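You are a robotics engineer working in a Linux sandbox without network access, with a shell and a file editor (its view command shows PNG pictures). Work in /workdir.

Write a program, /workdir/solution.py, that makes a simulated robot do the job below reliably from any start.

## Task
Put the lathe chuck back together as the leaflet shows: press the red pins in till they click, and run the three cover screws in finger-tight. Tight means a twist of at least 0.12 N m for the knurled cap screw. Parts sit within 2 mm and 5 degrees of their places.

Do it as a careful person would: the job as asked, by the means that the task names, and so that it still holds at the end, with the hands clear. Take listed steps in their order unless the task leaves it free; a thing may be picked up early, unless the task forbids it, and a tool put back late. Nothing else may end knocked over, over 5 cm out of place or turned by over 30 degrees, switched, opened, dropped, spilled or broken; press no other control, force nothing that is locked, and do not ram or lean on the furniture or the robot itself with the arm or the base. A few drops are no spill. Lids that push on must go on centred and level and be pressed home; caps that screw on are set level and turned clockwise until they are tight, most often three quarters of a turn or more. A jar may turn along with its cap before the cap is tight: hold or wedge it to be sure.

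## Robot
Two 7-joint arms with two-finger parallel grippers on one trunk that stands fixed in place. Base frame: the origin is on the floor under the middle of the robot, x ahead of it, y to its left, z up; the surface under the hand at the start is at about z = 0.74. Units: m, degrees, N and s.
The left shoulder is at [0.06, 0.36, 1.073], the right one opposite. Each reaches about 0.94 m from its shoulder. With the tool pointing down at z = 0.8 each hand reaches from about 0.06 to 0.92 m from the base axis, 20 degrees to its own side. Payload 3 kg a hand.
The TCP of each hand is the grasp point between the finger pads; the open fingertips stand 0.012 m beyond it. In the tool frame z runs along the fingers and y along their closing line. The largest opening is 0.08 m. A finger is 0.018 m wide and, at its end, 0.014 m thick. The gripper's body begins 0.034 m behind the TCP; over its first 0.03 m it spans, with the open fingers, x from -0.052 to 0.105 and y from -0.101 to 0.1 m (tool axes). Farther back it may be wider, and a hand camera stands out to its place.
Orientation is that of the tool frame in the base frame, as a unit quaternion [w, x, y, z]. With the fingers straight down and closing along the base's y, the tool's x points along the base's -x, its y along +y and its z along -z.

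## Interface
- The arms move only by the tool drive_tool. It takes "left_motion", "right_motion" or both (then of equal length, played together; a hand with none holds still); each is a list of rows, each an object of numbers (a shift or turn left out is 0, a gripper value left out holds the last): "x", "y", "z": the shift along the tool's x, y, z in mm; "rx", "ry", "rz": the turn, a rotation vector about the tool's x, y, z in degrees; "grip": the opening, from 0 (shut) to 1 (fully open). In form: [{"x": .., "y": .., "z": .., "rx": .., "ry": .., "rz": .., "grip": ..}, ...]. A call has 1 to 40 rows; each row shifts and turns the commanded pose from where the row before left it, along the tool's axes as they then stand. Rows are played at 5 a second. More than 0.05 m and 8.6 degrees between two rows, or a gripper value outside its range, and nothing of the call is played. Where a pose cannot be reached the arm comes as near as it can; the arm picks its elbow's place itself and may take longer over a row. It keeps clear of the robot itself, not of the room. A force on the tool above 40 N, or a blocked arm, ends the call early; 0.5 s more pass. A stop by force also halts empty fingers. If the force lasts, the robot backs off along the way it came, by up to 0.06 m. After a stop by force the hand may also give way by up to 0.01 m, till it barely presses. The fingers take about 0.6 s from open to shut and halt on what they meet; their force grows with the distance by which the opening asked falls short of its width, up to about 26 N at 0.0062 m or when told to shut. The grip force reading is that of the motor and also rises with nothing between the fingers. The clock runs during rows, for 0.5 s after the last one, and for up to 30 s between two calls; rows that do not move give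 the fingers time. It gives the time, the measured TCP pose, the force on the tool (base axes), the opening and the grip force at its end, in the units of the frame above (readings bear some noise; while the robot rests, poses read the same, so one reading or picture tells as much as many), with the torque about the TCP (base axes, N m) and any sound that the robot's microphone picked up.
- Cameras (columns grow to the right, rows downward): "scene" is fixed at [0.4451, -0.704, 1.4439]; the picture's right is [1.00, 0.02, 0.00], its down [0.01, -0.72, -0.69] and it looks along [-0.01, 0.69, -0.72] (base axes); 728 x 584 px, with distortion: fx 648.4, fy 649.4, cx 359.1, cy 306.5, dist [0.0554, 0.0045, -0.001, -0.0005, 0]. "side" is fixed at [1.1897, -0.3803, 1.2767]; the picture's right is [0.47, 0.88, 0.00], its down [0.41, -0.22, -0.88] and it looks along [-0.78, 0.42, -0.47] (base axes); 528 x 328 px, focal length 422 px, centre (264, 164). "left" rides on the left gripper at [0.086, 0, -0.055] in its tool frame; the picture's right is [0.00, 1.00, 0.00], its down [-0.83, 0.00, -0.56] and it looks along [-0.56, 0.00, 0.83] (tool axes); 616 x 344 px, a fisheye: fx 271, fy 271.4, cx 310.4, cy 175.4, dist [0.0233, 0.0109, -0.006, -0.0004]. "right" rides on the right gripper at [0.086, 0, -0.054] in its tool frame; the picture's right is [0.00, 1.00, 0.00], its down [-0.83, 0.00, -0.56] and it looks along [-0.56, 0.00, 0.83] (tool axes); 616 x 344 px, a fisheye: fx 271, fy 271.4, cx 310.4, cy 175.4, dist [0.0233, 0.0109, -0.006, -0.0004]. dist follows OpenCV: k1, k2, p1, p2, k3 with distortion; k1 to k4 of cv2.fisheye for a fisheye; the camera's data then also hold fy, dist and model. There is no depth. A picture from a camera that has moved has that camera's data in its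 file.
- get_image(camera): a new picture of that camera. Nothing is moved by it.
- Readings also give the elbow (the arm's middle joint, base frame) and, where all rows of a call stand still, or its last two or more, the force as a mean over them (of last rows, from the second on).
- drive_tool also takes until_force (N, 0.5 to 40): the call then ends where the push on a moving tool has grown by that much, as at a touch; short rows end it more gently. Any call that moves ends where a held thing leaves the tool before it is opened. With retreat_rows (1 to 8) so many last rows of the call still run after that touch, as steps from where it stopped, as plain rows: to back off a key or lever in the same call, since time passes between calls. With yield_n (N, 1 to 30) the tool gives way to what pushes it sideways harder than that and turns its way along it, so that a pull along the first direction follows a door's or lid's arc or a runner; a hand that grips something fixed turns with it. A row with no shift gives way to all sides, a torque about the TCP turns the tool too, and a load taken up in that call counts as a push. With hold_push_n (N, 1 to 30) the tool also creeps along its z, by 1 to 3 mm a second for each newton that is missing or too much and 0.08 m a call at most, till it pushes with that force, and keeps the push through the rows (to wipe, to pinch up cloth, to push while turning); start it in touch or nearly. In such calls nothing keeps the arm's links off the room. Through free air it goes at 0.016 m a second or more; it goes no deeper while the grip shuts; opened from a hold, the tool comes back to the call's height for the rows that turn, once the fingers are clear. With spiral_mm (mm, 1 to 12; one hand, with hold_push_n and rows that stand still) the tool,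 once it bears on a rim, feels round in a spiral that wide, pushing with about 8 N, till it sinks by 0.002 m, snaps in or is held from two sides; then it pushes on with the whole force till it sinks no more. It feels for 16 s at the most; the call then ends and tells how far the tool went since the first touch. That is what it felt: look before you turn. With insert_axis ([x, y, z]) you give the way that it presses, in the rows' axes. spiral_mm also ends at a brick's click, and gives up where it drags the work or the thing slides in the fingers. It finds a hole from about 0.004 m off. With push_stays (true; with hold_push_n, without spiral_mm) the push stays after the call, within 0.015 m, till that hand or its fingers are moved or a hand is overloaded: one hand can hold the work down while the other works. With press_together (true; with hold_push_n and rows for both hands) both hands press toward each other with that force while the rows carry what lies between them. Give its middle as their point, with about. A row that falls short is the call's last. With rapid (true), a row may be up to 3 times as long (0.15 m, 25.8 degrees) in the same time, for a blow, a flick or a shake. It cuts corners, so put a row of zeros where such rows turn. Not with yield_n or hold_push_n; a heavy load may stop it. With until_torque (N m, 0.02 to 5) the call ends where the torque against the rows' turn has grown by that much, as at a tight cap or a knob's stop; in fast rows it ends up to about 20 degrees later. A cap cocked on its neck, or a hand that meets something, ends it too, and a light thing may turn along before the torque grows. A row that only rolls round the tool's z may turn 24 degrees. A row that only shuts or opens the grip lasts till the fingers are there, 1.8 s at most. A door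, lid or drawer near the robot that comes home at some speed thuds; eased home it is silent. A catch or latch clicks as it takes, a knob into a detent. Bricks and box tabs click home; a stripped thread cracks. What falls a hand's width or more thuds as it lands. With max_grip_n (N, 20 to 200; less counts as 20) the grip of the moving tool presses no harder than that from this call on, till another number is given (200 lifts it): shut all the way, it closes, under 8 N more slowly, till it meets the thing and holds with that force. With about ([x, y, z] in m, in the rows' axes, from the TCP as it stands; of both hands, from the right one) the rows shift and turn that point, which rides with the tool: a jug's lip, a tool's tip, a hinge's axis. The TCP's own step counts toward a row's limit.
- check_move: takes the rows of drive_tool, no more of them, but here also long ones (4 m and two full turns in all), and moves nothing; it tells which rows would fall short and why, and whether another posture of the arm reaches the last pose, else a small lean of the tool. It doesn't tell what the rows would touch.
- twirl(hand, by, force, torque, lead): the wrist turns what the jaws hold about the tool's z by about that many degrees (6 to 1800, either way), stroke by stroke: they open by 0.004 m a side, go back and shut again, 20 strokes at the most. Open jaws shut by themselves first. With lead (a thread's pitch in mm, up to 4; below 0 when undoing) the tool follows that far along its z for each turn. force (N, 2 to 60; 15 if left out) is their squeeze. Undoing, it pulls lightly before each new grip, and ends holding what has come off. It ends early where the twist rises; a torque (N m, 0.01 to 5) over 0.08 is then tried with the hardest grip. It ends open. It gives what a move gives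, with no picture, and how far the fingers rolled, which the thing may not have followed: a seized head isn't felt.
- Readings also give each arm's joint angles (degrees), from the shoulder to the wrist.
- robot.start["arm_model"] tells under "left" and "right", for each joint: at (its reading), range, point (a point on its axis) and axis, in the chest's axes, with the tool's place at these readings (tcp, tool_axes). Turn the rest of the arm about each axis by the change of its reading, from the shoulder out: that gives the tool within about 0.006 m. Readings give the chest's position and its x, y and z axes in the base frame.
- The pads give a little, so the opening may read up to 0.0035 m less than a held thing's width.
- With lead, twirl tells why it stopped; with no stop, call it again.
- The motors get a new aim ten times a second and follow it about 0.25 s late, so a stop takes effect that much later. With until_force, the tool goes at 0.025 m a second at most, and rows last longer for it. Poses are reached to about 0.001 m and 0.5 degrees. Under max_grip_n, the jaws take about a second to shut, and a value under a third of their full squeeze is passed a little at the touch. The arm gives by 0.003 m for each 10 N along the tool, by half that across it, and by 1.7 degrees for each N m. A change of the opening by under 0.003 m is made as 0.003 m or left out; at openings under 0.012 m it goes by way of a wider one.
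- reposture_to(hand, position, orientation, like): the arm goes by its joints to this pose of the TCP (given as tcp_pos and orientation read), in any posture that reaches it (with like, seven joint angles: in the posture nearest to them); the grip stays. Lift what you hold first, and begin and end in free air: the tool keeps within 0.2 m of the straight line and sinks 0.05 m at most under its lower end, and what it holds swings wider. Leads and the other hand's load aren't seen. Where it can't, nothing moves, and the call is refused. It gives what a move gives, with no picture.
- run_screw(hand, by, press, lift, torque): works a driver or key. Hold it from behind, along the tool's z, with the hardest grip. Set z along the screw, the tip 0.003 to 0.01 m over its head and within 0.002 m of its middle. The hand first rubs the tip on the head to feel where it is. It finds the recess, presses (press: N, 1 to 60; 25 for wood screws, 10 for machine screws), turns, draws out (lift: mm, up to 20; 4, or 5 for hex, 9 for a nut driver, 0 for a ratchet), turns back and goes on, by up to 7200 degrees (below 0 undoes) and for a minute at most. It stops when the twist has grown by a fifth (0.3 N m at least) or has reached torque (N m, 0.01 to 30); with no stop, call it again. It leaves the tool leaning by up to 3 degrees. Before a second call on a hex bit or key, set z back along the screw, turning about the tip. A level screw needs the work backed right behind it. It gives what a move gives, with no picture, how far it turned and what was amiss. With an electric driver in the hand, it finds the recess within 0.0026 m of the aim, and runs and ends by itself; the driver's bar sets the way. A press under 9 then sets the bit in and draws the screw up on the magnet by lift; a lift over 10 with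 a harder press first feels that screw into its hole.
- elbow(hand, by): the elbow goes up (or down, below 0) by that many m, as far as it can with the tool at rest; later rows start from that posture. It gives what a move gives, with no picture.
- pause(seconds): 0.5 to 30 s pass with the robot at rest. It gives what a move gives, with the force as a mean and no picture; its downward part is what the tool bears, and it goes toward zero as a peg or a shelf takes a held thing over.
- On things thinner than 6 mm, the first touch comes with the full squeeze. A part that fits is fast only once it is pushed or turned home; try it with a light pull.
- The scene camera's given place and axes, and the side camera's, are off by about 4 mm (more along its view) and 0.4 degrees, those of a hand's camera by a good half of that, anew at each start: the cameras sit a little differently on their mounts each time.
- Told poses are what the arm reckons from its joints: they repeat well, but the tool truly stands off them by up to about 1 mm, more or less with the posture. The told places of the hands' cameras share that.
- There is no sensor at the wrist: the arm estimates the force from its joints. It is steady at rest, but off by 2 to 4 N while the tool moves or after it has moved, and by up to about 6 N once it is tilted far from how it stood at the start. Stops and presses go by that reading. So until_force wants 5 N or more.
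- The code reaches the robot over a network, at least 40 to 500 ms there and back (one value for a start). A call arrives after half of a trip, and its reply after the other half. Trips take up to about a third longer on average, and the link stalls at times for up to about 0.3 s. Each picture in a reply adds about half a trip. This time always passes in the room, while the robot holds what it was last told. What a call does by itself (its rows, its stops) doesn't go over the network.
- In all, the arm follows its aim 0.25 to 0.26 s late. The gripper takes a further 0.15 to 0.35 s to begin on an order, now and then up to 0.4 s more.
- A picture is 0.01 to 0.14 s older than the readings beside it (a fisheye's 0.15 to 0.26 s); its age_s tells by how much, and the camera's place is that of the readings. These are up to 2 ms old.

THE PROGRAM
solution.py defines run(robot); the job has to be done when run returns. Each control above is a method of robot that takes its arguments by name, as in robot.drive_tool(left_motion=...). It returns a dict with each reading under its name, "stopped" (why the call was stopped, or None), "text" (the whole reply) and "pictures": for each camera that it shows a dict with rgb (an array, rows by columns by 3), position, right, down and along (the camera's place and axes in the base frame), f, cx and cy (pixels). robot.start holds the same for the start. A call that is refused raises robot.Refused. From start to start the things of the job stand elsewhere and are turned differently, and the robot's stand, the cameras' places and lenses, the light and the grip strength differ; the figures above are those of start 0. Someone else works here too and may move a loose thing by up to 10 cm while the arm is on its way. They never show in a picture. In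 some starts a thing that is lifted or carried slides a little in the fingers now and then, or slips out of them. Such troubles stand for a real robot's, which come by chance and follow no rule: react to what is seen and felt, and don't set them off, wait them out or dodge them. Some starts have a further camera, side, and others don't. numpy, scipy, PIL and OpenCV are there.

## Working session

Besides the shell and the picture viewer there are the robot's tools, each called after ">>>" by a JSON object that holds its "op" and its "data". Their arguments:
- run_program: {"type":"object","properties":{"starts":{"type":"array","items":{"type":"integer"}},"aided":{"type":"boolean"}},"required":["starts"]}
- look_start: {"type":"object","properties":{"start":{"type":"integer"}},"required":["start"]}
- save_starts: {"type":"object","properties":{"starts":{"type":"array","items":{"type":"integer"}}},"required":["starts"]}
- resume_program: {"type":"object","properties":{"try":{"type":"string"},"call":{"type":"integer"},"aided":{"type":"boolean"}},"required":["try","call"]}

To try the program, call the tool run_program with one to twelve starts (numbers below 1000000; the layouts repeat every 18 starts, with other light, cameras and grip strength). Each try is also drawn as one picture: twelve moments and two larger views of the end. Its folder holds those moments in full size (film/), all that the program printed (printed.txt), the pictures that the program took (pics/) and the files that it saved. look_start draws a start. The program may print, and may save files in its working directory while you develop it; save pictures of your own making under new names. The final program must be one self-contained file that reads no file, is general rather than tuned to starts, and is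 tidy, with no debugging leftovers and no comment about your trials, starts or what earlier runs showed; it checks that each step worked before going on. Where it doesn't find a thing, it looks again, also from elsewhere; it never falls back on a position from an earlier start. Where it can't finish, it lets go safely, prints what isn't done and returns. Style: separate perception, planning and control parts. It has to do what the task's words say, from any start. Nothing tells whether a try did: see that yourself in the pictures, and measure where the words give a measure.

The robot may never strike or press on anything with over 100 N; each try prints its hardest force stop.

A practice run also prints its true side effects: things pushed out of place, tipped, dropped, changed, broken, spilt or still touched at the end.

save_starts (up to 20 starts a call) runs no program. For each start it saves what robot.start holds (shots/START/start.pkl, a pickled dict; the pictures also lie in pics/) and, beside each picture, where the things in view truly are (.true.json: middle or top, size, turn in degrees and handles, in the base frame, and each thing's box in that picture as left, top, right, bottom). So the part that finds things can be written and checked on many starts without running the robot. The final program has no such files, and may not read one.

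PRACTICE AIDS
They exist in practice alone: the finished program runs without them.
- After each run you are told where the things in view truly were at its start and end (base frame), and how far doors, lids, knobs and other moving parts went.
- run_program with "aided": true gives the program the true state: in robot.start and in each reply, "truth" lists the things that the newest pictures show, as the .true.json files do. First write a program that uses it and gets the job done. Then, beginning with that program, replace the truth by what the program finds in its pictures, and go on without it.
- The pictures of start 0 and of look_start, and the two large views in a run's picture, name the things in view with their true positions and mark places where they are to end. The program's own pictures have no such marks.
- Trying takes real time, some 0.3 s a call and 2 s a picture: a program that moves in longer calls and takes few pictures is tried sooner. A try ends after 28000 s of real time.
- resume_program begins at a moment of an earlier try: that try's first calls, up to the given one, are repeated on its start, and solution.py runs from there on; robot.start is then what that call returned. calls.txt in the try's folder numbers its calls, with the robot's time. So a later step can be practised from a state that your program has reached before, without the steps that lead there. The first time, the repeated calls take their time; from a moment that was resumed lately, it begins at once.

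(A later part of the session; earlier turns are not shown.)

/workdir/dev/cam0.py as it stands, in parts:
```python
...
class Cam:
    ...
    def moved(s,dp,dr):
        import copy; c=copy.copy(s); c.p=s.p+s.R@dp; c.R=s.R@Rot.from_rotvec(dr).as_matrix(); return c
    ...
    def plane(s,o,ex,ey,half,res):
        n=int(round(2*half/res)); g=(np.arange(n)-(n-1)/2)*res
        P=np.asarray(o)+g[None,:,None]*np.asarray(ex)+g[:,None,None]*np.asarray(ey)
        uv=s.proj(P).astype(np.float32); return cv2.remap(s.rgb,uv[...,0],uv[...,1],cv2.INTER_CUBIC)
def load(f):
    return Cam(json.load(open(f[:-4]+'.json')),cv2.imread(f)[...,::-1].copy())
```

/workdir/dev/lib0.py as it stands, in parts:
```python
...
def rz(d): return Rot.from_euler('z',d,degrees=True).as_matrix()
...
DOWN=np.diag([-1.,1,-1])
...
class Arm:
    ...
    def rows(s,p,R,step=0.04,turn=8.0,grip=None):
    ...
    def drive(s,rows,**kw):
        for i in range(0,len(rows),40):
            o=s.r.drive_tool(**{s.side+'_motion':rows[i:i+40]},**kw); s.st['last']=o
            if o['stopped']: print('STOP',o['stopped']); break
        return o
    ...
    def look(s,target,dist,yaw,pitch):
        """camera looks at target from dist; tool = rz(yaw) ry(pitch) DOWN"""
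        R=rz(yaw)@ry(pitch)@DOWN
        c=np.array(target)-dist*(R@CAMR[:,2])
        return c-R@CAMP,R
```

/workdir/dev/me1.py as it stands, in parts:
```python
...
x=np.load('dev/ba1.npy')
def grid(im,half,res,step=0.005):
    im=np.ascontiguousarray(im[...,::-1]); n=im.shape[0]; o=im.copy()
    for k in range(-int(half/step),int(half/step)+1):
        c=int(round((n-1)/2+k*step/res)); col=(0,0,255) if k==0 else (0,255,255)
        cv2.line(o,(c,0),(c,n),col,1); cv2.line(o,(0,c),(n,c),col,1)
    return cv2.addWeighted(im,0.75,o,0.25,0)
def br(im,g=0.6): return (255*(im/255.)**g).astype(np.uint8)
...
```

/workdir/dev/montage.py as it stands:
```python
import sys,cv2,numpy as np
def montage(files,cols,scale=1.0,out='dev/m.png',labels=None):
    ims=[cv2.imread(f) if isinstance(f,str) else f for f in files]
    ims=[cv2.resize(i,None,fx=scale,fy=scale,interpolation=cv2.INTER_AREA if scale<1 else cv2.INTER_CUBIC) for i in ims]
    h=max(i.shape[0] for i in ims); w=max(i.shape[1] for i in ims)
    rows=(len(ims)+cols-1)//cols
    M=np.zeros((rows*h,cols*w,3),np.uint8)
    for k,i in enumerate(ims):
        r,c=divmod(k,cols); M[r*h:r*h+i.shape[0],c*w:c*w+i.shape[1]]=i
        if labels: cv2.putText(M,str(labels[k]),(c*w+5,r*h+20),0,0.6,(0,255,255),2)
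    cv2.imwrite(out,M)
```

View /workdir/dev/m1.png

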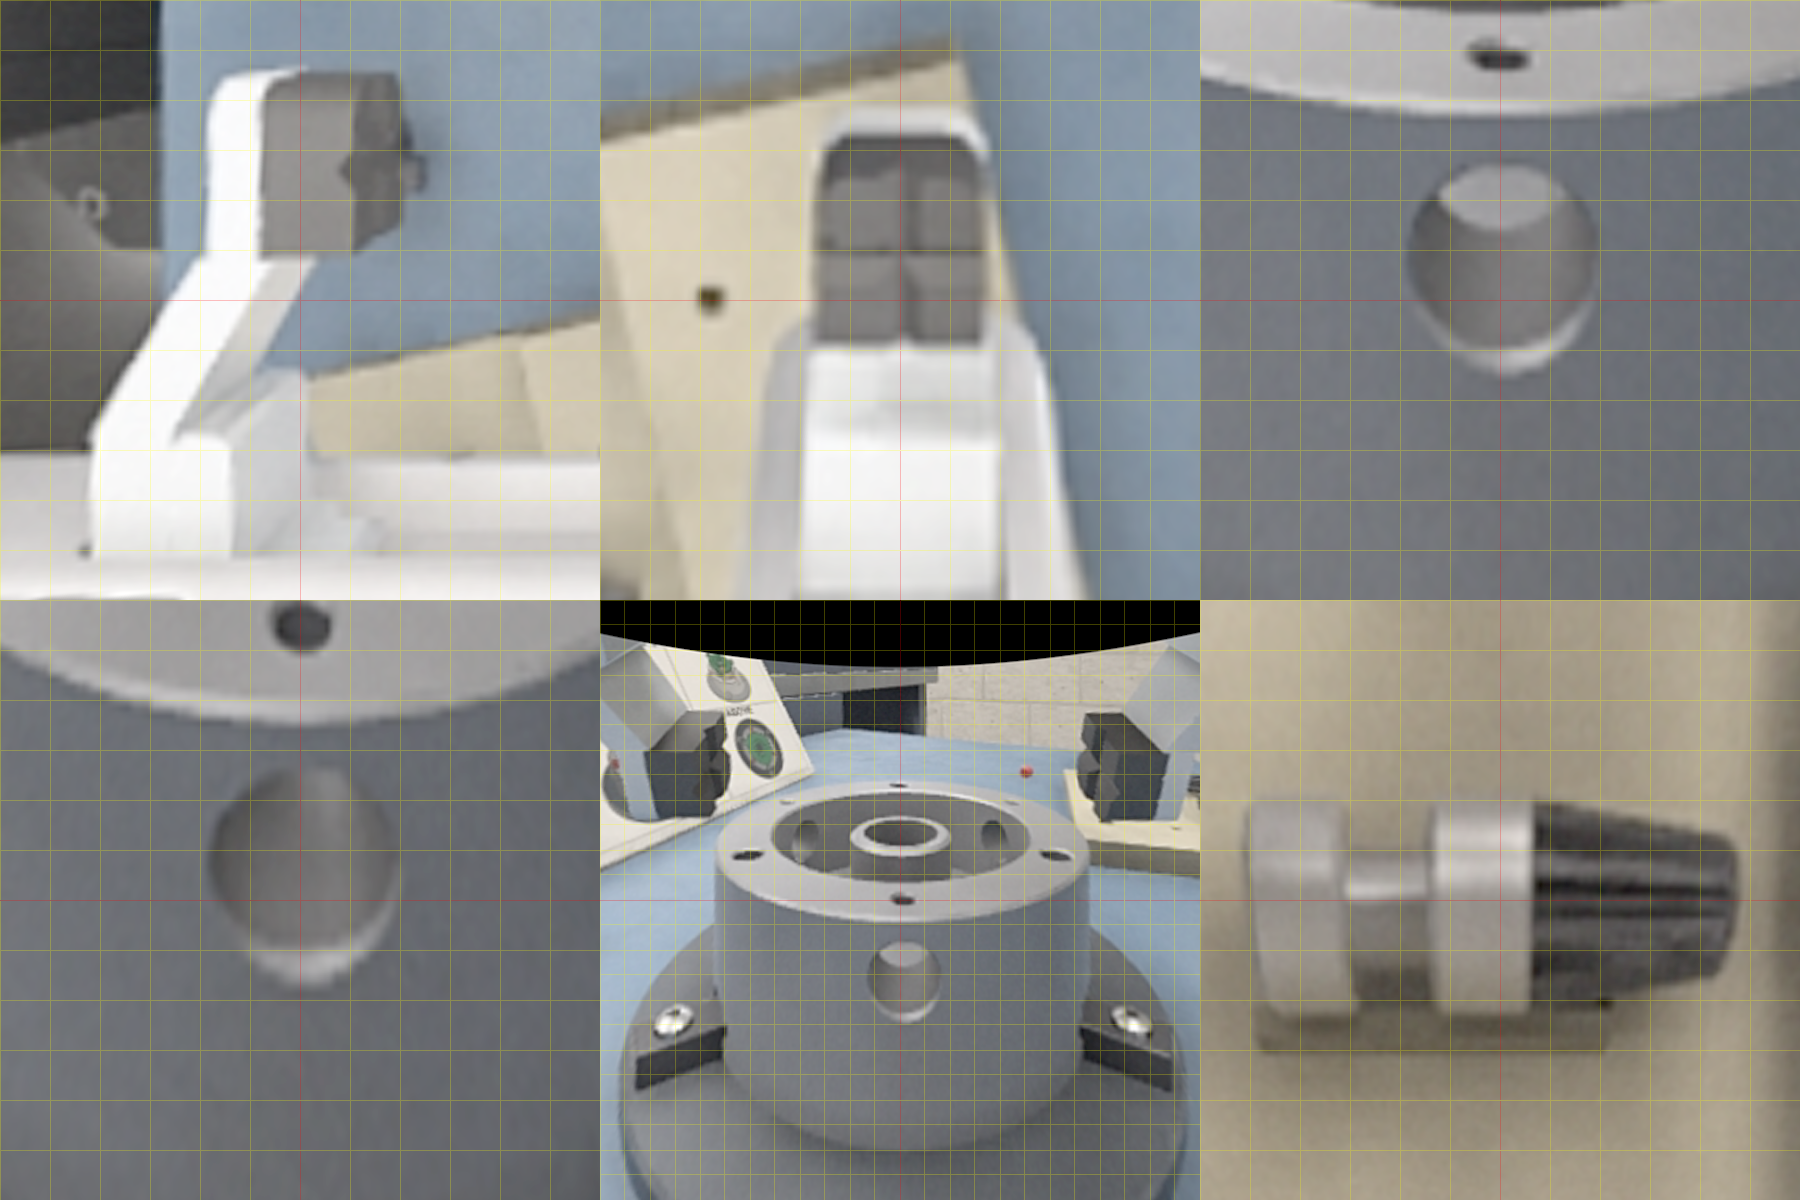

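```bash
cd /workdir; cat >> dev/lib0.py <<'E'
def rep(a,tag):
    o=a.st['last']; s=a.side
    extra=[l for l in o['text'].split('\n') if not l.startswith(('left_','right_','time','chest','left joints','right joints'))]
    print(tag,'p',o[s+'_tcp_pos'],'F',o[s+'_force'],'T',o[s+'_ft_torque'],'w',o[s+'_width'],'g',o[s+'_grip_force'],'t',o['time'],extra)
def mv(a,p,R,step=0.04,turn=8.0,grip=None,fix=0,**kw):
    p=np.array(p,float); a.drive(a.rows(p,R,step,turn,grip)+[{}],**kw)
    for _ in range(fix): a.drive(a.rows(p,R)+[{}])
E
cat > dev/e4.py <<'E'
def run(robot):
    st={'last':robot.start}; L=Arm(robot,'left',st); Rr=Arm(robot,'right',st)
    snap=lambda a:robot.get_image(camera=a.side)
    mv(Rr,[0.40,-0.30,1.0],DOWN)
    G=np.array([0.609,0.278,0.767]); C=np.array([0.5201,0.1006,0.809])
    mv(L,G+[0,0,0.04],DOWN); rep(L,'above')
    for k in range(3): L.drive([{}]); rep(L,'zero')
    for k in range(5): L.drive([{'x':0.2},{}]); print('step',L.p)
    for k in range(5): L.drive([{'x':-0.2},{}]); print('step',L.p)
    for k in range(3): mv(L,G+[0,0,0.04],DOWN); print('fix',L.p)
    mv(L,G,DOWN,step=0.01,until_force=8); rep(L,'down')
    L.drive([{'grip':0}]); rep(L,'shut'); snap(L)
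    mv(L,G+[0,0,0.06],DOWN,step=0.015); rep(L,'lift'); snap(L)
    mv(L,[C[0],C[1],0.845],DOWN,step=0.02,fix=1); rep(L,'over'); snap(L)
    mv(L,[C[0],C[1],0.79],DOWN,step=0.004,until_force=8); rep(L,'in'); snap(L)
    L.drive([{}]*5,hold_push_n=10,spiral_mm=3); rep(L,'spiral'); snap(L)
    L.drive([{'grip':0.75}]); rep(L,'open')
    mv(L,[C[0],C[1],0.86],DOWN,step=0.02); snap(L)
    G=np.array([0.364,0.267,0.7535])
    mv(L,G+[0,0,0.1],DOWN,grip=1.0); mv(L,G+[0,0,0.02],DOWN,fix=1); mv(L,G,DOWN,step=0.01,until_force=8); rep(L,'down')
    L.drive([{'grip':0}]); rep(L,'shut'); snap(L)
    mv(L,G+[0,0,0.08],DOWN,step=0.015); rep(L,'lift')
    mv(L,[C[0],C[1],0.828],DOWN,step=0.02,fix=1); rep(L,'over'); snap(L)
    mv(L,[C[0],C[1],0.80],DOWN,step=0.003,until_force=8); rep(L,'in')
    L.drive([{}]*5,hold_push_n=10,spiral_mm=3); rep(L,'spiral'); snap(L)
    L.drive([{'grip':0.75}]); rep(L,'open')
    mv(L,[C[0],C[1],0.86],DOWN,step=0.02); snap(L)
    mv(L,[0.45,0.4,1.0],DOWN)
    a=np.radians(13); u=np.array([np.cos(a),np.sin(a),0]); R=rz(13)@DOWN
    G=np.array([0.370,-0.135,0.764])-u*0.021
    mv(Rr,G+[0,0,0.03],R,grip=0.45,fix=1); mv(Rr,G,R,step=0.01,until_force=8); rep(Rr,'down')
    Rr.drive([{'grip':0}]); rep(Rr,'shut'); snap(Rr)
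    mv(Rr,G+[0,0,0.08],R,step=0.015); rep(Rr,'lift'); snap(Rr)
    a=np.radians(60); u=np.array([np.cos(a),np.sin(a),0]); R=rz(60)@DOWN
    B=C-u*0.069+[0,0,-0.017+0.003]
    mv(Rr,B-u*0.05+[0,0,0.05],R); mv(Rr,B-u*0.05,R,fix=1); rep(Rr,'before'); snap(Rr)
    for d in (0.04,0.03,0.025,0.02,0.015,0.0105):
        mv(Rr,B-u*d,R,step=0.003,until_force=8); rep(Rr,'in %.3f'%d)
    snap(Rr); Rr.drive([{'grip':0.4}]); snap(Rr)
    mv(Rr,B-u*0.03,R,step=0.01); Rr.drive([{'grip':0}]); snap(Rr)
    mv(Rr,B-u*0.005,R,step=0.003,until_force=12); rep(Rr,'push'); print(np.round((Rr.p-B)@u,4)); snap(Rr)
    mv(Rr,B-u*0.04,R,step=0.01); snap(Rr); mv(Rr,B-u*0.0+[0,0,0.1],R,step=0.02) if False else None
    mv(Rr,B-u*0.04+[0,0,0.1],R); p,R=Rr.look(C,0.17,60,25); mv(Rr,p,R,grip=1.0); snap(Rr)
E
cat dev/lib0.py dev/e4.py > solution.py
```

```text
(no output)
```

>>> {"op": "run_program", "data": {"starts": [0]}}

```text
start 0: the program ran to its end; ended at 112 s after 80 calls; force stops 0; side effects: sc pinion1 on the floor; picture: runs/005_start0/film.png
truly, at the start (base frame, m): scroll gear middle [0.609, 0.278, 0.752], turned 50.0 degrees; thrust ring middle [0.364, 0.267, 0.744], turned 50.0 degrees; back cover middle [0.561, 0.497, 0.75], turned -104.0 degrees; pinion middle [0.37, -0.135, 0.761], turned -77.0 degrees; pinion middle [0.384, -0.198, 0.761], turned -77.0 degrees; pinion middle [0.399, -0.262, 0.761], turned -77.0 degrees; retaining pin middle [0.571, -0.294, 0.746], turned -95.0 degrees; knurled cap screw middle [0.669, 0.166, 0.748], turned 59.0 degrees; retaining pin middle [0.684, -0.002, 0.746], turned -132.0 degrees; knurled cap screw middle [0.357, -0.034, 0.748], turned 94.0 degrees; retaining pin middle [0.64, -0.072, 0.746], turned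 -151.0 degrees; knurled cap screw middle [0.487, -0.352, 0.748], turned 40.0 degrees; parts block middle [0.427, -0.188, 0.749], turned -77.0 degrees; leaflet middle [0.845, 0.052, 0.873], turned -80.0 degrees
truly, at the end (base frame, m): scroll gear middle [0.52, 0.1, 0.786], turned 52.0 degrees; thrust ring middle [0.52, 0.1, 0.802], turned 50.0 degrees; back cover middle [0.561, 0.497, 0.75], turned -104.0 degrees; pinion middle [0.419, 0.006, 0.749], turned -129.0 degrees; pinion middle [0.338, -0.044, 0.009], turned -92.0 degrees; pinion middle [0.332, -0.199, 0.749], turned -25.0 degrees; retaining pin middle [0.571, -0.294, 0.746], turned -95.0 degrees; knurled cap screw middle [0.669, 0.166, 0.748], turned 59.0 degrees; retaining pin middle [0.684, -0.002, 0.746], turned -132.0 degrees; knurled cap screw middle [0.357, -0.034, 0.748], turned 94.0 degrees; retaining pin middle [0.64, -0.072, 0.746], turned -151.0 degrees; knurled cap screw middle [0.487, -0.352, 0.748], turned 40.0 degrees; parts block middle [0.459, -0.12, 0.749], turned -61.0 degrees; leaflet middle [0.845, 0.052, 0.873], turned -80.0 degrees
d; the commanded pose now lies on the row's line, as far along as the tool got
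in 0.030 p [0.4656, 0.006, 0.7973] F [0.1, -0.7, 2.4] T [0.04, 0.18, 0.14] w 0.017 g 26.4 t 93.3 ["stopped in row 3 (right hand): the force on the tool changed by as much as was asked; the commanded pose now lies on the row's line, as far along as the tool got"]
STOP stopped in row 2 (right hand): the force on the tool changed by as much as was asked; the commanded pose now lies on the row's line, as far along as the tool got
in 0.025 p [0.4658, 0.0062, 0.7968] F [0.5, 0.2, 0.2] T [0.0, 0.24, 0.15] w 0.017 g 26.2 t 94.5 ["stopped in row 2 (right hand): the force on the tool changed by as much as was asked; the commanded pose now lies on the row's line, as far along as the tool got"]
STOP stopped in row 2 (right hand): the force on the tool changed by as much as was asked; the commanded pose now lies on the row's line, as far along as the tool got
in 0.020 p [0.4658, 0.0066, 0.7972] F [-0.4, 0.2, 3.3] T [0.03, 0.21, 0.06] w 0.017 g 25.6 t 95.7 ["stopped in row 2 (right hand): the force on the tool changed by as much as was asked; the commanded pose now lies on the row's line, as far along as the tool got"]
STOP stopped in row 2 (right hand): the force on the tool changed by as much as was asked; the commanded pose now lies on the row's line, as far along as the tool got
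in 0.015 p [0.4659, 0.0067, 0.7971] F [-2.0, -1.8, 1.3] T [0.23, 0.17, 0.06] w 0.017 g 25.7 t 96.8 ["stopped in row 2 (right hand): the force on the tool changed by as much as was asked; the commanded pose now lies on the row's line, as far along as the tool got"]
STOP stopped in row 3 (right hand): the force on the tool changed by as much as was asked; the commanded pose now lies on the row's line, as far along as the tool got
in 0.011 p [0.4665, 0.007, 0.7971] F [-0.3, 0.1, 1.5] T [0.27, 0.34, -0.01] w 0.017 g 25.8 t 98.1 ["stopped in row 3 (right hand): the force on the tool changed by as much as was asked; the commanded pose now lies on the row's line, as far along as the tool got"]
STOP stopped in row 10 (right hand): the force on the tool changed by as much as was asked; the commanded pose now lies on the row's line, as far along as the tool got
push p [0.4805, 0.0321, 0.795] F [-0.2, -1.2, 0.8] T [0.2, 0.09, 0.05] w 0.0 g 20.5 t 105.5 ["stopped in row 10 (right hand): the force on the tool changed by as much as was asked; the commanded pose now lies on the row's line, as far along as the tool got"]
-0.0101
```

```bash
cd /workdir; head -42 runs/005_start0/printed.txt | cut -c1-330;  python3 -c "
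import sys,glob; sys.path.insert(0,'dev')
from montage import *
f=sorted(glob.glob('runs/005_start0/pics/*.png'))[4:]
montage([cv2.imread(x)[60:344,130:490] for x in f],5,1.08,'dev/m1.png',[x.split('/')[-1][:-4] for x in f])
"
```

```text
above p [0.6093, 0.2791, 0.8071] F [-1.4, 1.4, -1.1] T [-0.17, -0.14, -0.15] w 0.08 g 0.1 t 4.0 []
zero p [0.6093, 0.2787, 0.8074] F [-1.3, 1.8, -1.2] T [-0.21, -0.14, -0.12] w 0.08 g 0.1 t 4.9 []
zero p [0.6093, 0.2787, 0.8074] F [-1.2, 1.9, -1.2] T [-0.22, -0.13, -0.13] w 0.08 g 0.1 t 5.8 []
zero p [0.6093, 0.2787, 0.8074] F [-1.3, 1.9, -1.1] T [-0.22, -0.14, -0.13] w 0.08 g 0.1 t 6.7 []
step [0.6093 0.2787 0.8074]
step [0.6093 0.2787 0.8074]
step [0.6082 0.2787 0.8075]
step [0.6082 0.2787 0.8074]
step [0.6082 0.2787 0.8075]
step [0.6082 0.2787 0.8075]
step [0.6082 0.2787 0.8074]
step [0.6082 0.2787 0.8075]
step [0.6091 0.2789 0.8072]
step [0.6091 0.2788 0.8073]
fix [0.6091 0.2778 0.8074]
fix [0.6094 0.2779 0.8063]
fix [0.6091 0.2776 0.8074]
down p [0.6087, 0.2785, 0.7664] F [1.3, 0.3, 2.5] T [-0.14, 0.06, -0.2] w 0.08 g 0.0 t 23.6 []
shut p [0.6086, 0.2786, 0.7664] F [1.6, -0.6, 1.9] T [0.01, 0.02, -0.16] w 0.0515 g 26.1 t 25.4 []
lift p [0.6088, 0.2783, 0.827] F [0.6, 4.3, -7.7] T [-0.5, 0.07, -0.03] w 0.0515 g 26.2 t 27.7 []
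over p [0.5201, 0.1005, 0.8452] F [-0.2, 3.5, -6.7] T [-0.48, -0.08, -0.13] w 0.0515 g 26.0 t 32.0 []
STOP stopped in row 14 (left hand): the force on the tool changed by as much as was asked; the commanded pose now lies on the row's line, as far along as the tool got
in p [0.5196, 0.1006, 0.8002] F [-1.0, 2.3, -5.7] T [-0.27, -0.18, -0.09] w 0.0515 g 26.1 t 35.7 ["stopped in row 14 (left hand): the force on the tool changed by as much as was asked; the commanded pose now lies on the row's line, as far along as the tool got"]
STOP stopped in row 5 (left hand): it sank and bears again, or is held from two sides; the commanded pose is now the measured one
spiral p [0.519, 0.1004, 0.7996] F [0.3, 1.1, -4.3] T [-0.24, -0.05, -0.04] w 0.0515 g 26.1 t 42.7 ['the left tool went since the first touch: [-0.0006, 0.0, -0.0006]', 'stopped in row 5 (left hand): it sank and bears again, or is held from two sides; the commanded pose is now the measured one']
open p [0.5191, 0.1003, 0.7996] F [-0.1, 1.4, 0.0] T [-0.28, 0.02, -0.06] w 0.0605 g 0.0 t 44.7 []
down p [0.3639, 0.2665, 0.7528] F [-1.1, 1.8, 1.2] T [-0.32, -0.16, -0.24] w 0.08 g 0.1 t 53.2 []
shut p [0.3639, 0.2666, 0.753] F [-0.9, 0.7, -0.4] T [-0.26, -0.13, -0.25] w 0.051 g 26.3 t 55.0 []
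lift p [0.3642, 0.2666, 0.8336] F [-1.5, 1.4, -2.1] T [-0.23, -0.21, -0.19] w 0.051 g 25.8 t 57.4 []
over p [0.5204, 0.1007, 0.8282] F [-1.0, 1.6, 0.0] T [-0.28, -0.16, -0.23] w 0.051 g 25.7 t 61.8 []
STOP stopped in row 8 (left hand): the force on the tool changed by as much as was asked; the commanded pose now lies on the row's line, as far along as the tool got
in p [0.5204, 0.1002, 0.8113] F [0.0, 1.8, 1.8] T [-0.26, -0.09, -0.16] w 0.051 g 25.7 t 64.4 ["stopped in row 8 (left hand): the force on the tool changed by as much as was asked; the commanded pose now lies on the row's line, as far along as the tool got"]
STOP stopped in row 5 (left hand): it sank and bears again, or is held from two sides; the commanded pose is now the measured one
spiral p [0.521, 0.1007, 0.8107] F [-1.8, 0.8, 4.0] T [-0.11, -0.1, -0.19] w 0.051 g 25.8 t 69.6 ['the left tool went since the first touch: [0.0004, 0.0005, -0.0006]', 'stopped in row 5 (left hand): it sank and bears again, or is held from two sides; the commanded pose is now the measured one']
open p [0.521, 0.1007, 0.8107] F [-0.1, 0.5, 2.2] T [-0.19, -0.09, -0.19] w 0.06 g 0.1 t 71.3 []
down p [0.35, -0.1399, 0.7641] F [-0.3, -0.9, 0.5] T [0.21, 0.05, 0.12] w 0.036 g 0.1 t 81.3 []
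shut p [0.35, -0.1399, 0.7642] F [-0.2, -1.0, 0.6] T [0.46, 0.07, 0.1] w 0.0177 g 26.0 t 82.6 []
lift p [0.3495, -0.1394, 0.8438] F [0.5, 1.0, -4.6] T [0.05, 0.05, 0.16] w 0.0177 g 26.3 t 84.9 []
before p [0.4603, -0.0022, 0.7949] F [0.0, -0.7, -0.8] T [0.13, 0.24, 0.01] w 0.017 g 26.3 t 89.9 []
STOP stopped in row 5 (right hand): the force on the tool changed by as much as was asked; the commanded pose now lies on the row's line, as far along as the tool got
in 0.040 p [0.4648, 0.0052, 0.7961] F [-0.2, -0.1, 0.1] T [0.18, 0.0, -0.09] w 0.017 g 25.9 t 92.1 ["stopped in row 5 (right hand): the force on the tool changed by as much as was asked; the commanded pose now lies on the row's line, as far along as the tool got"]
STOP stopped in row 3 (right hand): the force on the tool changed by as much as was asked; the commanded pose now lies on the row's line, as far along as the tool got
```

View /workdir/dev/m1.png

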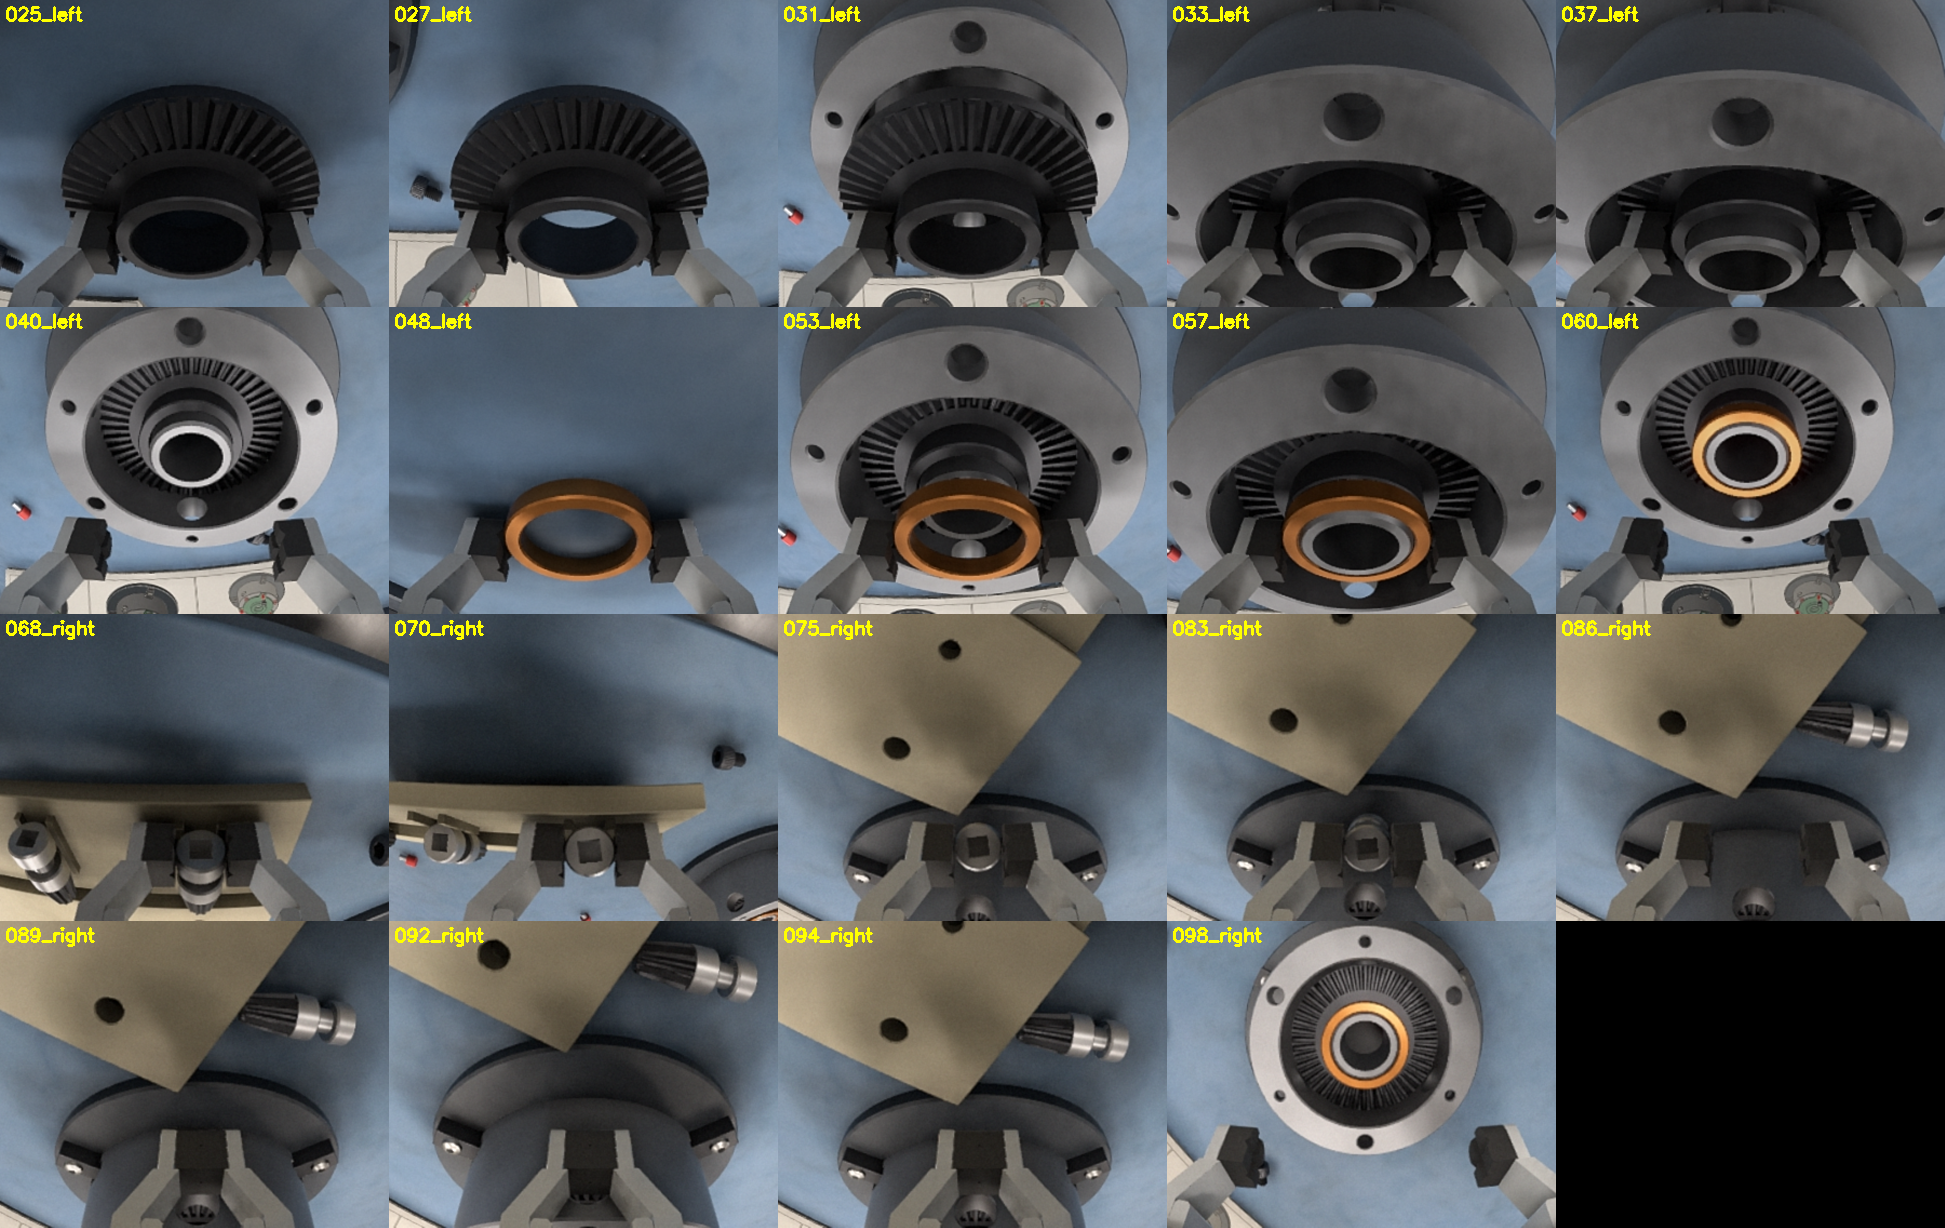

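```bash
cd /workdir; cat > dev/me2.py <<'E'
exec(open('dev/me1.py').read().split("out=[]")[0])
out=[]
Rc=lambda n:load(f'runs/003_start0/pics/{n}_right.png')
def ax(d): a=np.radians(d); return np.array([np.cos(a),np.sin(a),0]),np.array([np.sin(a),-np.cos(a),0])
out.append(grid(br(Rc('061').plane([0.571,-0.294,0.7463],*ax(-95),0.02,0.00008)),0.02,0.00008))
out.append(grid(br(Rc('076').plane([0.487,-0.352,0.748],*ax(40),0.02,0.00008),0.45),0.02,0.00008))
out.append(grid(br(Rc('047').plane([0.384-0.0225,-0.198-0.005,0.761],ax(13)[1],[0,0,-1],0.02,0.00008)),0.02,0.00008))
c=load('runs/005_start0/pics/068_right.png')
out.append(grid(br(c.plane([0.370-0.0225,-0.135-0.005,0.761],ax(13)[1],[0,0,-1],0.02,0.00008)),0.02,0.00008))
Lc=lambda n:load(f'runs/003_start0/pics/{n}_left.png').moved(x[6:9],x[9:12])
out.append(grid(br(Lc('038').plane([0.561,0.497,0.744],*ax(0),0.08,0.00032)),0.08,0.00032,0.01))
out.append(grid(br(Lc('040').plane([0.561,0.497,0.744],*ax(0),0.08,0.00032)),0.08,0.00032,0.01))
out.append(grid(br(Lc('038').plane([0.561,0.497,0.76],*ax(0),0.04,0.00016)),0.04,0.00016))
out.append(grid(br(Lc('025').plane([0.609,0.278,0.764],*ax(0),0.04,0.00016)),0.04,0.00016))
Lc=lambda n:load(f'runs/004_start0/pics/{n}_left.png').moved(x[6:9],x[9:12])
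T=np.array([0.4696,0,1.0003])
for n in ('035','043'):
  out.append(grid(br(Lc(n).plane(T+[0,-0.05,0.0],[1,0,0],[0,-1,0],0.125,0.0005)),0.125,0.0005,0.01))
out.append(grid(br(Lc('043').plane(T+[0,-0.036,0.0],[1,0,0],[0,0,-1],0.125,0.0005)),0.125,0.0005,0.01))
T=np.array([0.4693,0,0.9994])
out.append(grid(br(Lc('027').plane(T+[0,-0.05,0.03],[1,0,0],[0,-1,0],0.125,0.0005)),0.125,0.0005,0.01))
montage(out,4,0.98,'dev/m1.png')
E
python3 dev/me2.py
```

```text
(no output)
```

View /workdir/dev/m1.png

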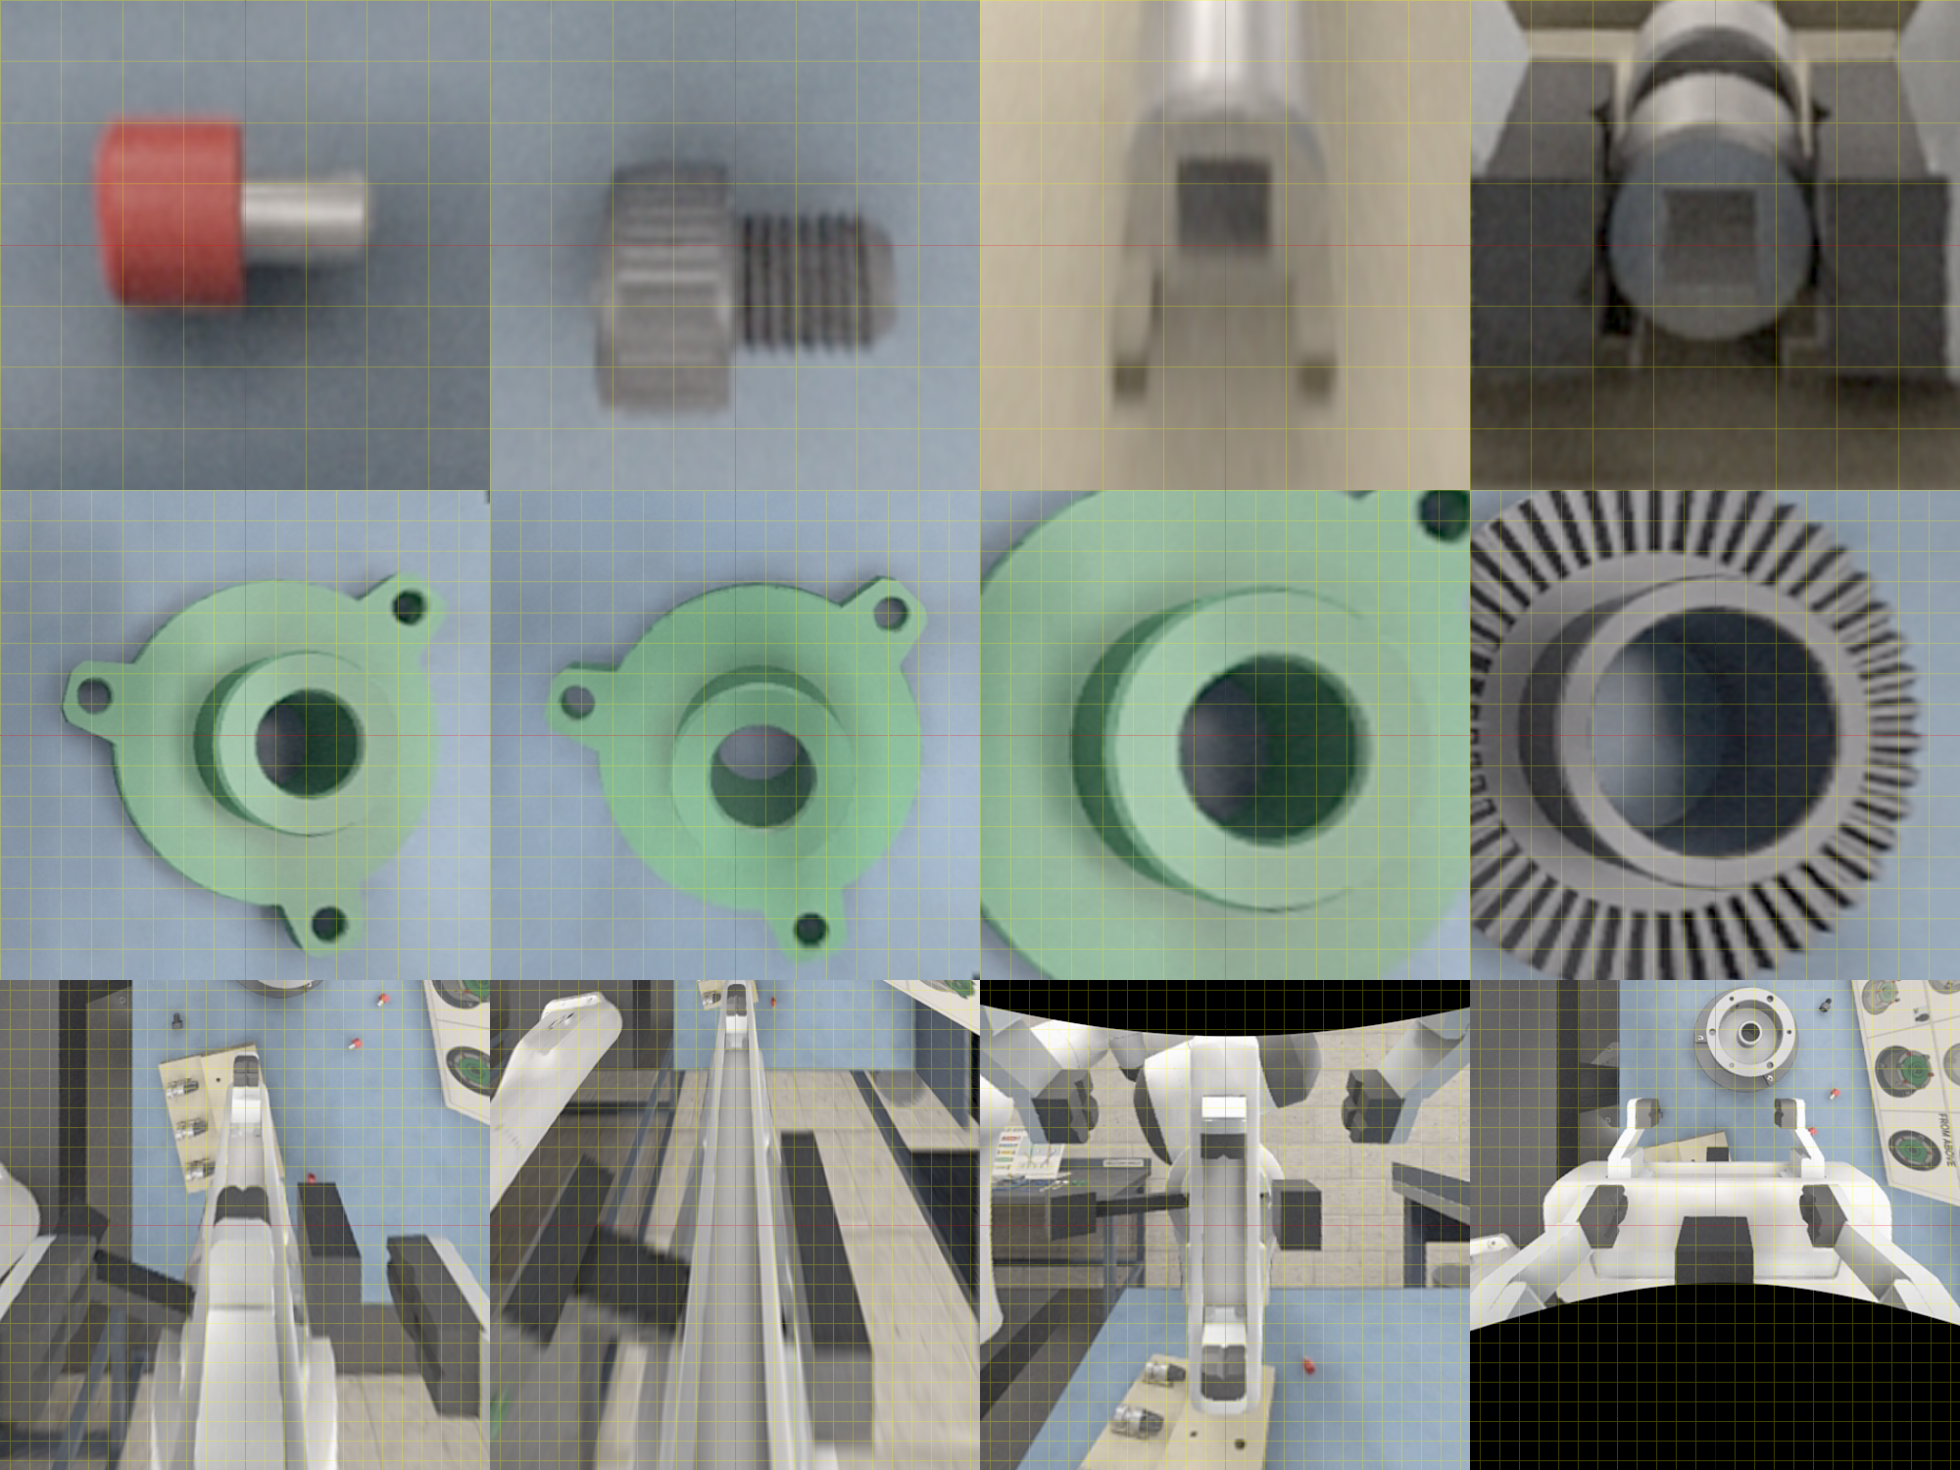

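```bash
cd /workdir; cat > dev/lib1.py <<'E'
import numpy as np, cv2, pickle, time
from scipy.spatial.transform import Rotation as Rot
np.set_printoptions(precision=4,suppress=True,linewidth=200)
def quat2R(q): return Rot.from_quat([q[1],q[2],q[3],q[0]]).as_matrix()
def R2quat(R):
    q=Rot.from_matrix(R).as_quat(); return [float(q[3]),float(q[0]),float(q[1]),float(q[2])]
def rz(d): return Rot.from_euler('z',d,degrees=True).as_matrix()
def ry(d): return Rot.from_euler('y',d,degrees=True).as_matrix()
def rx(d): return Rot.from_euler('x',d,degrees=True).as_matrix()
def hd(d): return np.array([np.cos(np.radians(d)),np.sin(np.radians(d)),0])
Z=np.array([0,0,1.])
DOWN=np.diag([-1.,1,-1])
CAMP=np.array([0.086,0,-0.0545]); CAMR=np.array([[0,1,0],[-0.827,0,-0.562],[-0.562,0,0.827]]).T
class Kin:
    def __init__(s,start,side):
        m=start['arm_model'][side]; c=np.array(start['chest position'])
        s.at=np.radians(m['at']); s.lim=np.radians(m['range']); s.pt=np.array(m['point'])+c; s.ax=np.array(m['axis']); s.ax/=np.linalg.norm(s.ax,axis=1)[:,None]
        s.p0=np.array(m['tcp'])+c; s.R0=np.array(m['tool_axes']).T
    def fk(s,q):
        R=np.eye(3); t=np.zeros(3); P=[];A=[]
        Rs=Rot.from_rotvec(s.ax*(q-s.at)[:,None]).as_matrix()
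        for i in range(7):
            P.append(R@s.pt[i]+t); A.append(R@s.ax[i]); t=t+R@(s.pt[i]-Rs[i]@s.pt[i]); R=R@Rs[i]
        return R@s.p0+t,R@s.R0,np.array(P),np.array(A)
    def ik(s,p,R,q,pref=None,it=100):
        q=np.array(q,float)
        for k in range(it):
            p1,R1,P,A=s.fk(q); e=np.r_[p-p1,0.3*Rot.from_matrix(R@R1.T).as_rotvec()]
            J=np.vstack([np.cross(A,p1-P).T,0.3*A.T]); Ji=J.T@np.linalg.inv(J@J.T+1e-4*np.eye(6)); dq=Ji@e
            if pref is not None and k<it-10: dq+=(np.eye(7)-Ji@J)@((pref-q)*np.array([1,.2,1,.2,.5,.2,.1]))*0.3
            q=np.clip(q+dq*min(1,0.3/np.abs(dq).max()),s.lim[:,0]+0.05,s.lim[:,1]-0.05)
        return q,np.linalg.norm(e)
class Arm:
    def __init__(s,robot,side,st):
        s.r=robot; s.side=side; s.st=st; s.cp=s.p; s.cR=s.R
        s.kin=Kin(pickle.loads(KIN) if 'arm_model' not in robot.start else robot.start,side)
    @property
    def p(s): return np.array(s.st['last'][s.side+'_tcp_pos'])
    @property
    def R(s): return quat2R(s.st['last'][s.side+'_orientation'])
    @property
    def q(s): return np.radians(s.st['last'][s.side+'_joint angles'])
    def rep(s,tag):
        o=s.st['last']; n=s.side
        extra=[l[:110] for l in o['text'].split('\n') if not l.startswith(('left_','right_','time','chest','left joints','right joints'))]
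        print(tag,o[n+'_tcp_pos'],'F',o[n+'_force'],'T',o[n+'_ft_torque'],'w',o[n+'_width'],'g',o[n+'_grip_force'],'t',o['time'],extra or '')
    def drive(s,rows,**kw):
        o=s.r.drive_tool(**{s.side+'_motion':rows},**kw); s.st['last']=o
        if o['stopped'] or 'hold_push_n' in kw: s.cp,s.cR=s.p,s.R
        return o
    def go(s,p,R,step=0.04,turn=8.0,grip=None,fix=0,**kw):
        p=np.array(p,float); p0,R0=s.cp,s.cR; rv=Rot.from_matrix(R0.T@R).as_rotvec()
        n=max(1,int(np.ceil(max(np.linalg.norm(p-p0)/step,np.degrees(np.linalg.norm(rv))/turn)))); out=[]
        for i in range(n):
            Ri=R0@Rot.from_rotvec(rv*i/n).as_matrix(); d=Ri.T@(p-p0)/n*1000; w=np.degrees(rv)/n
            r={k:float(v) for k,v in dict(x=d[0],y=d[1],z=d[2],rx=w[0],ry=w[1],rz=w[2]).items()}
            if grip is not None: r['grip']=grip
            out.append(r)
        s.cp,s.cR=p,R; o=s.drive(out+[{}],**kw)
        for _ in range(fix):
            if np.linalg.norm(s.p-p)<0.0004: break
            s.go(s.cp+0.7*(p-s.p),R)
        return o
    def grip(s,w,**kw): return s.drive([{'grip':w/0.08}],**kw)
    def jump(s,p,R):
        pref=np.radians([15,15,10,130,0,45,0])
        best=None
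        for j7 in (-150,-60,30,100):
            q0=pref.copy(); q0[6]=np.radians(j7); q,e=s.kin.ik(np.array(p),R,q0,pref)
            c=e*1000+np.abs(q-pref)[:6].sum()
            if best is None or c<best[0]: best=c,q,e
        o=s.r.reposture_to(hand=s.side,position=[float(v) for v in p],orientation=R2quat(R),like=[float(v) for v in np.degrees(best[1])]); t0=s.st['last']['time']; s.st['last']=o
        s.cp,s.cR=np.array(p),R
        print('jump',s.side,np.round(np.degrees(best[1])),round(best[2],4),'got',o[s.side+'_joint angles'],'err',np.round((s.p-p)*1000,1),'dt',round(o['time']-t0,1),o['stopped'])
    def snap(s): return s.r.get_image(camera=s.side)
    def look(s,target,dist,yaw,pitch):
        R=rz(yaw)@ry(pitch)@DOWN
        c=np.array(target)-dist*(R@CAMR[:,2])
        return c-R@CAMP,R
E
python3 - <<'E'
import pickle
d=pickle.load(open('/workdir/shots/0/start.pkl','rb'))
open('/workdir/dev/lib1.py','a').write('KIN='+repr(pickle.dumps({k:d[k] for k in('arm_model','chest position')}))+'\n')
E
cat > dev/e5.py <<'E'
C=np.array([0.5201,0.1006,0.809])
def disc(L,G,zover,zseat):
    L.go(G+[0,0,0.1],DOWN,grip=1.0); L.go(G+[0,0,0.02],DOWN,fix=1); L.go(G,DOWN,step=0.01); L.grip(0)
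    L.go(G+[0,0,0.085],DOWN,step=0.02); L.go([C[0],C[1],zover],DOWN,step=0.02,fix=2)
    L.go([C[0],C[1],zseat-0.004],DOWN,step=0.004,until_force=8); L.rep('seat'); L.grip(0.06); L.go([C[0],C[1],0.86],DOWN,step=0.02)
def pinion(A,P,bore,flip):
    u=hd(13); R=rz(13+(180 if flip else 0))@DOWN
    G=np.array(P)+[0,0,0.008]-u*(0.023-0.006)
    A.jump(G+[0,0,0.12],R)
    A.go(G+[0,0,0.02],R,grip=0.4,fix=2); A.go(G,R,step=0.01,until_force=8); A.grip(0); A.rep('shut')
    A.go(G+[0,0,0.1],R,step=0.015); A.rep('lift'); A.snap()
    u=-hd(bore); R=rz(0 if flip else (bore+360)%360-180)@DOWN
    B=C-u*0.069+[0,0,-0.017+0.008]
    if flip: A.jump(B-u*0.045+[0,0,0.12],R)
    A.go(B-u*0.045+[0,0,0.08],R); A.go(B-u*0.045,R,fix=2); A.rep('before'); A.snap()
    A.go(B-u*0.0105,R,step=0.002,until_force=10); A.rep('in %.4f'%((A.p-B)@u)); A.snap()
    A.grip(0.03); A.go(B-u*0.032-Z*0.003,R,step=0.01); A.grip(0); A.snap()
    A.go(B-u*0.005-Z*0.003,R,step=0.002,until_force=12); A.rep('push %.4f'%((A.p-B)@u))
    A.go(B-u*0.03,R,step=0.01); A.snap(); A.go(B-u*0.03+Z*0.1,R)
def run(robot):
    st={'last':robot.start}; L=Arm(robot,'left',st); Rr=Arm(robot,'right',st)
    Rr.go([0.40,-0.30,1.0],DOWN)
    disc(L,np.array([0.609,0.278,0.767]),0.845,0.800)
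    disc(L,np.array([0.364,0.267,0.7535]),0.828,0.811)
    L.go([0.45,0.45,1.05],DOWN)
    pinion(Rr,[0.370,-0.135,0.761],-120,False)
    pinion(Rr,[0.384,-0.198,0.761],120,False)
    pinion(Rr,[0.399,-0.262,0.761],0,True)
    p,R=Rr.look(C,0.15,30,20); Rr.go(p,R,grip=1.0); Rr.snap()
    Rr.go([0.45,-0.2,1.0],DOWN)
E
cat dev/lib1.py dev/e5.py > solution.py
```

```text
(no output)
```

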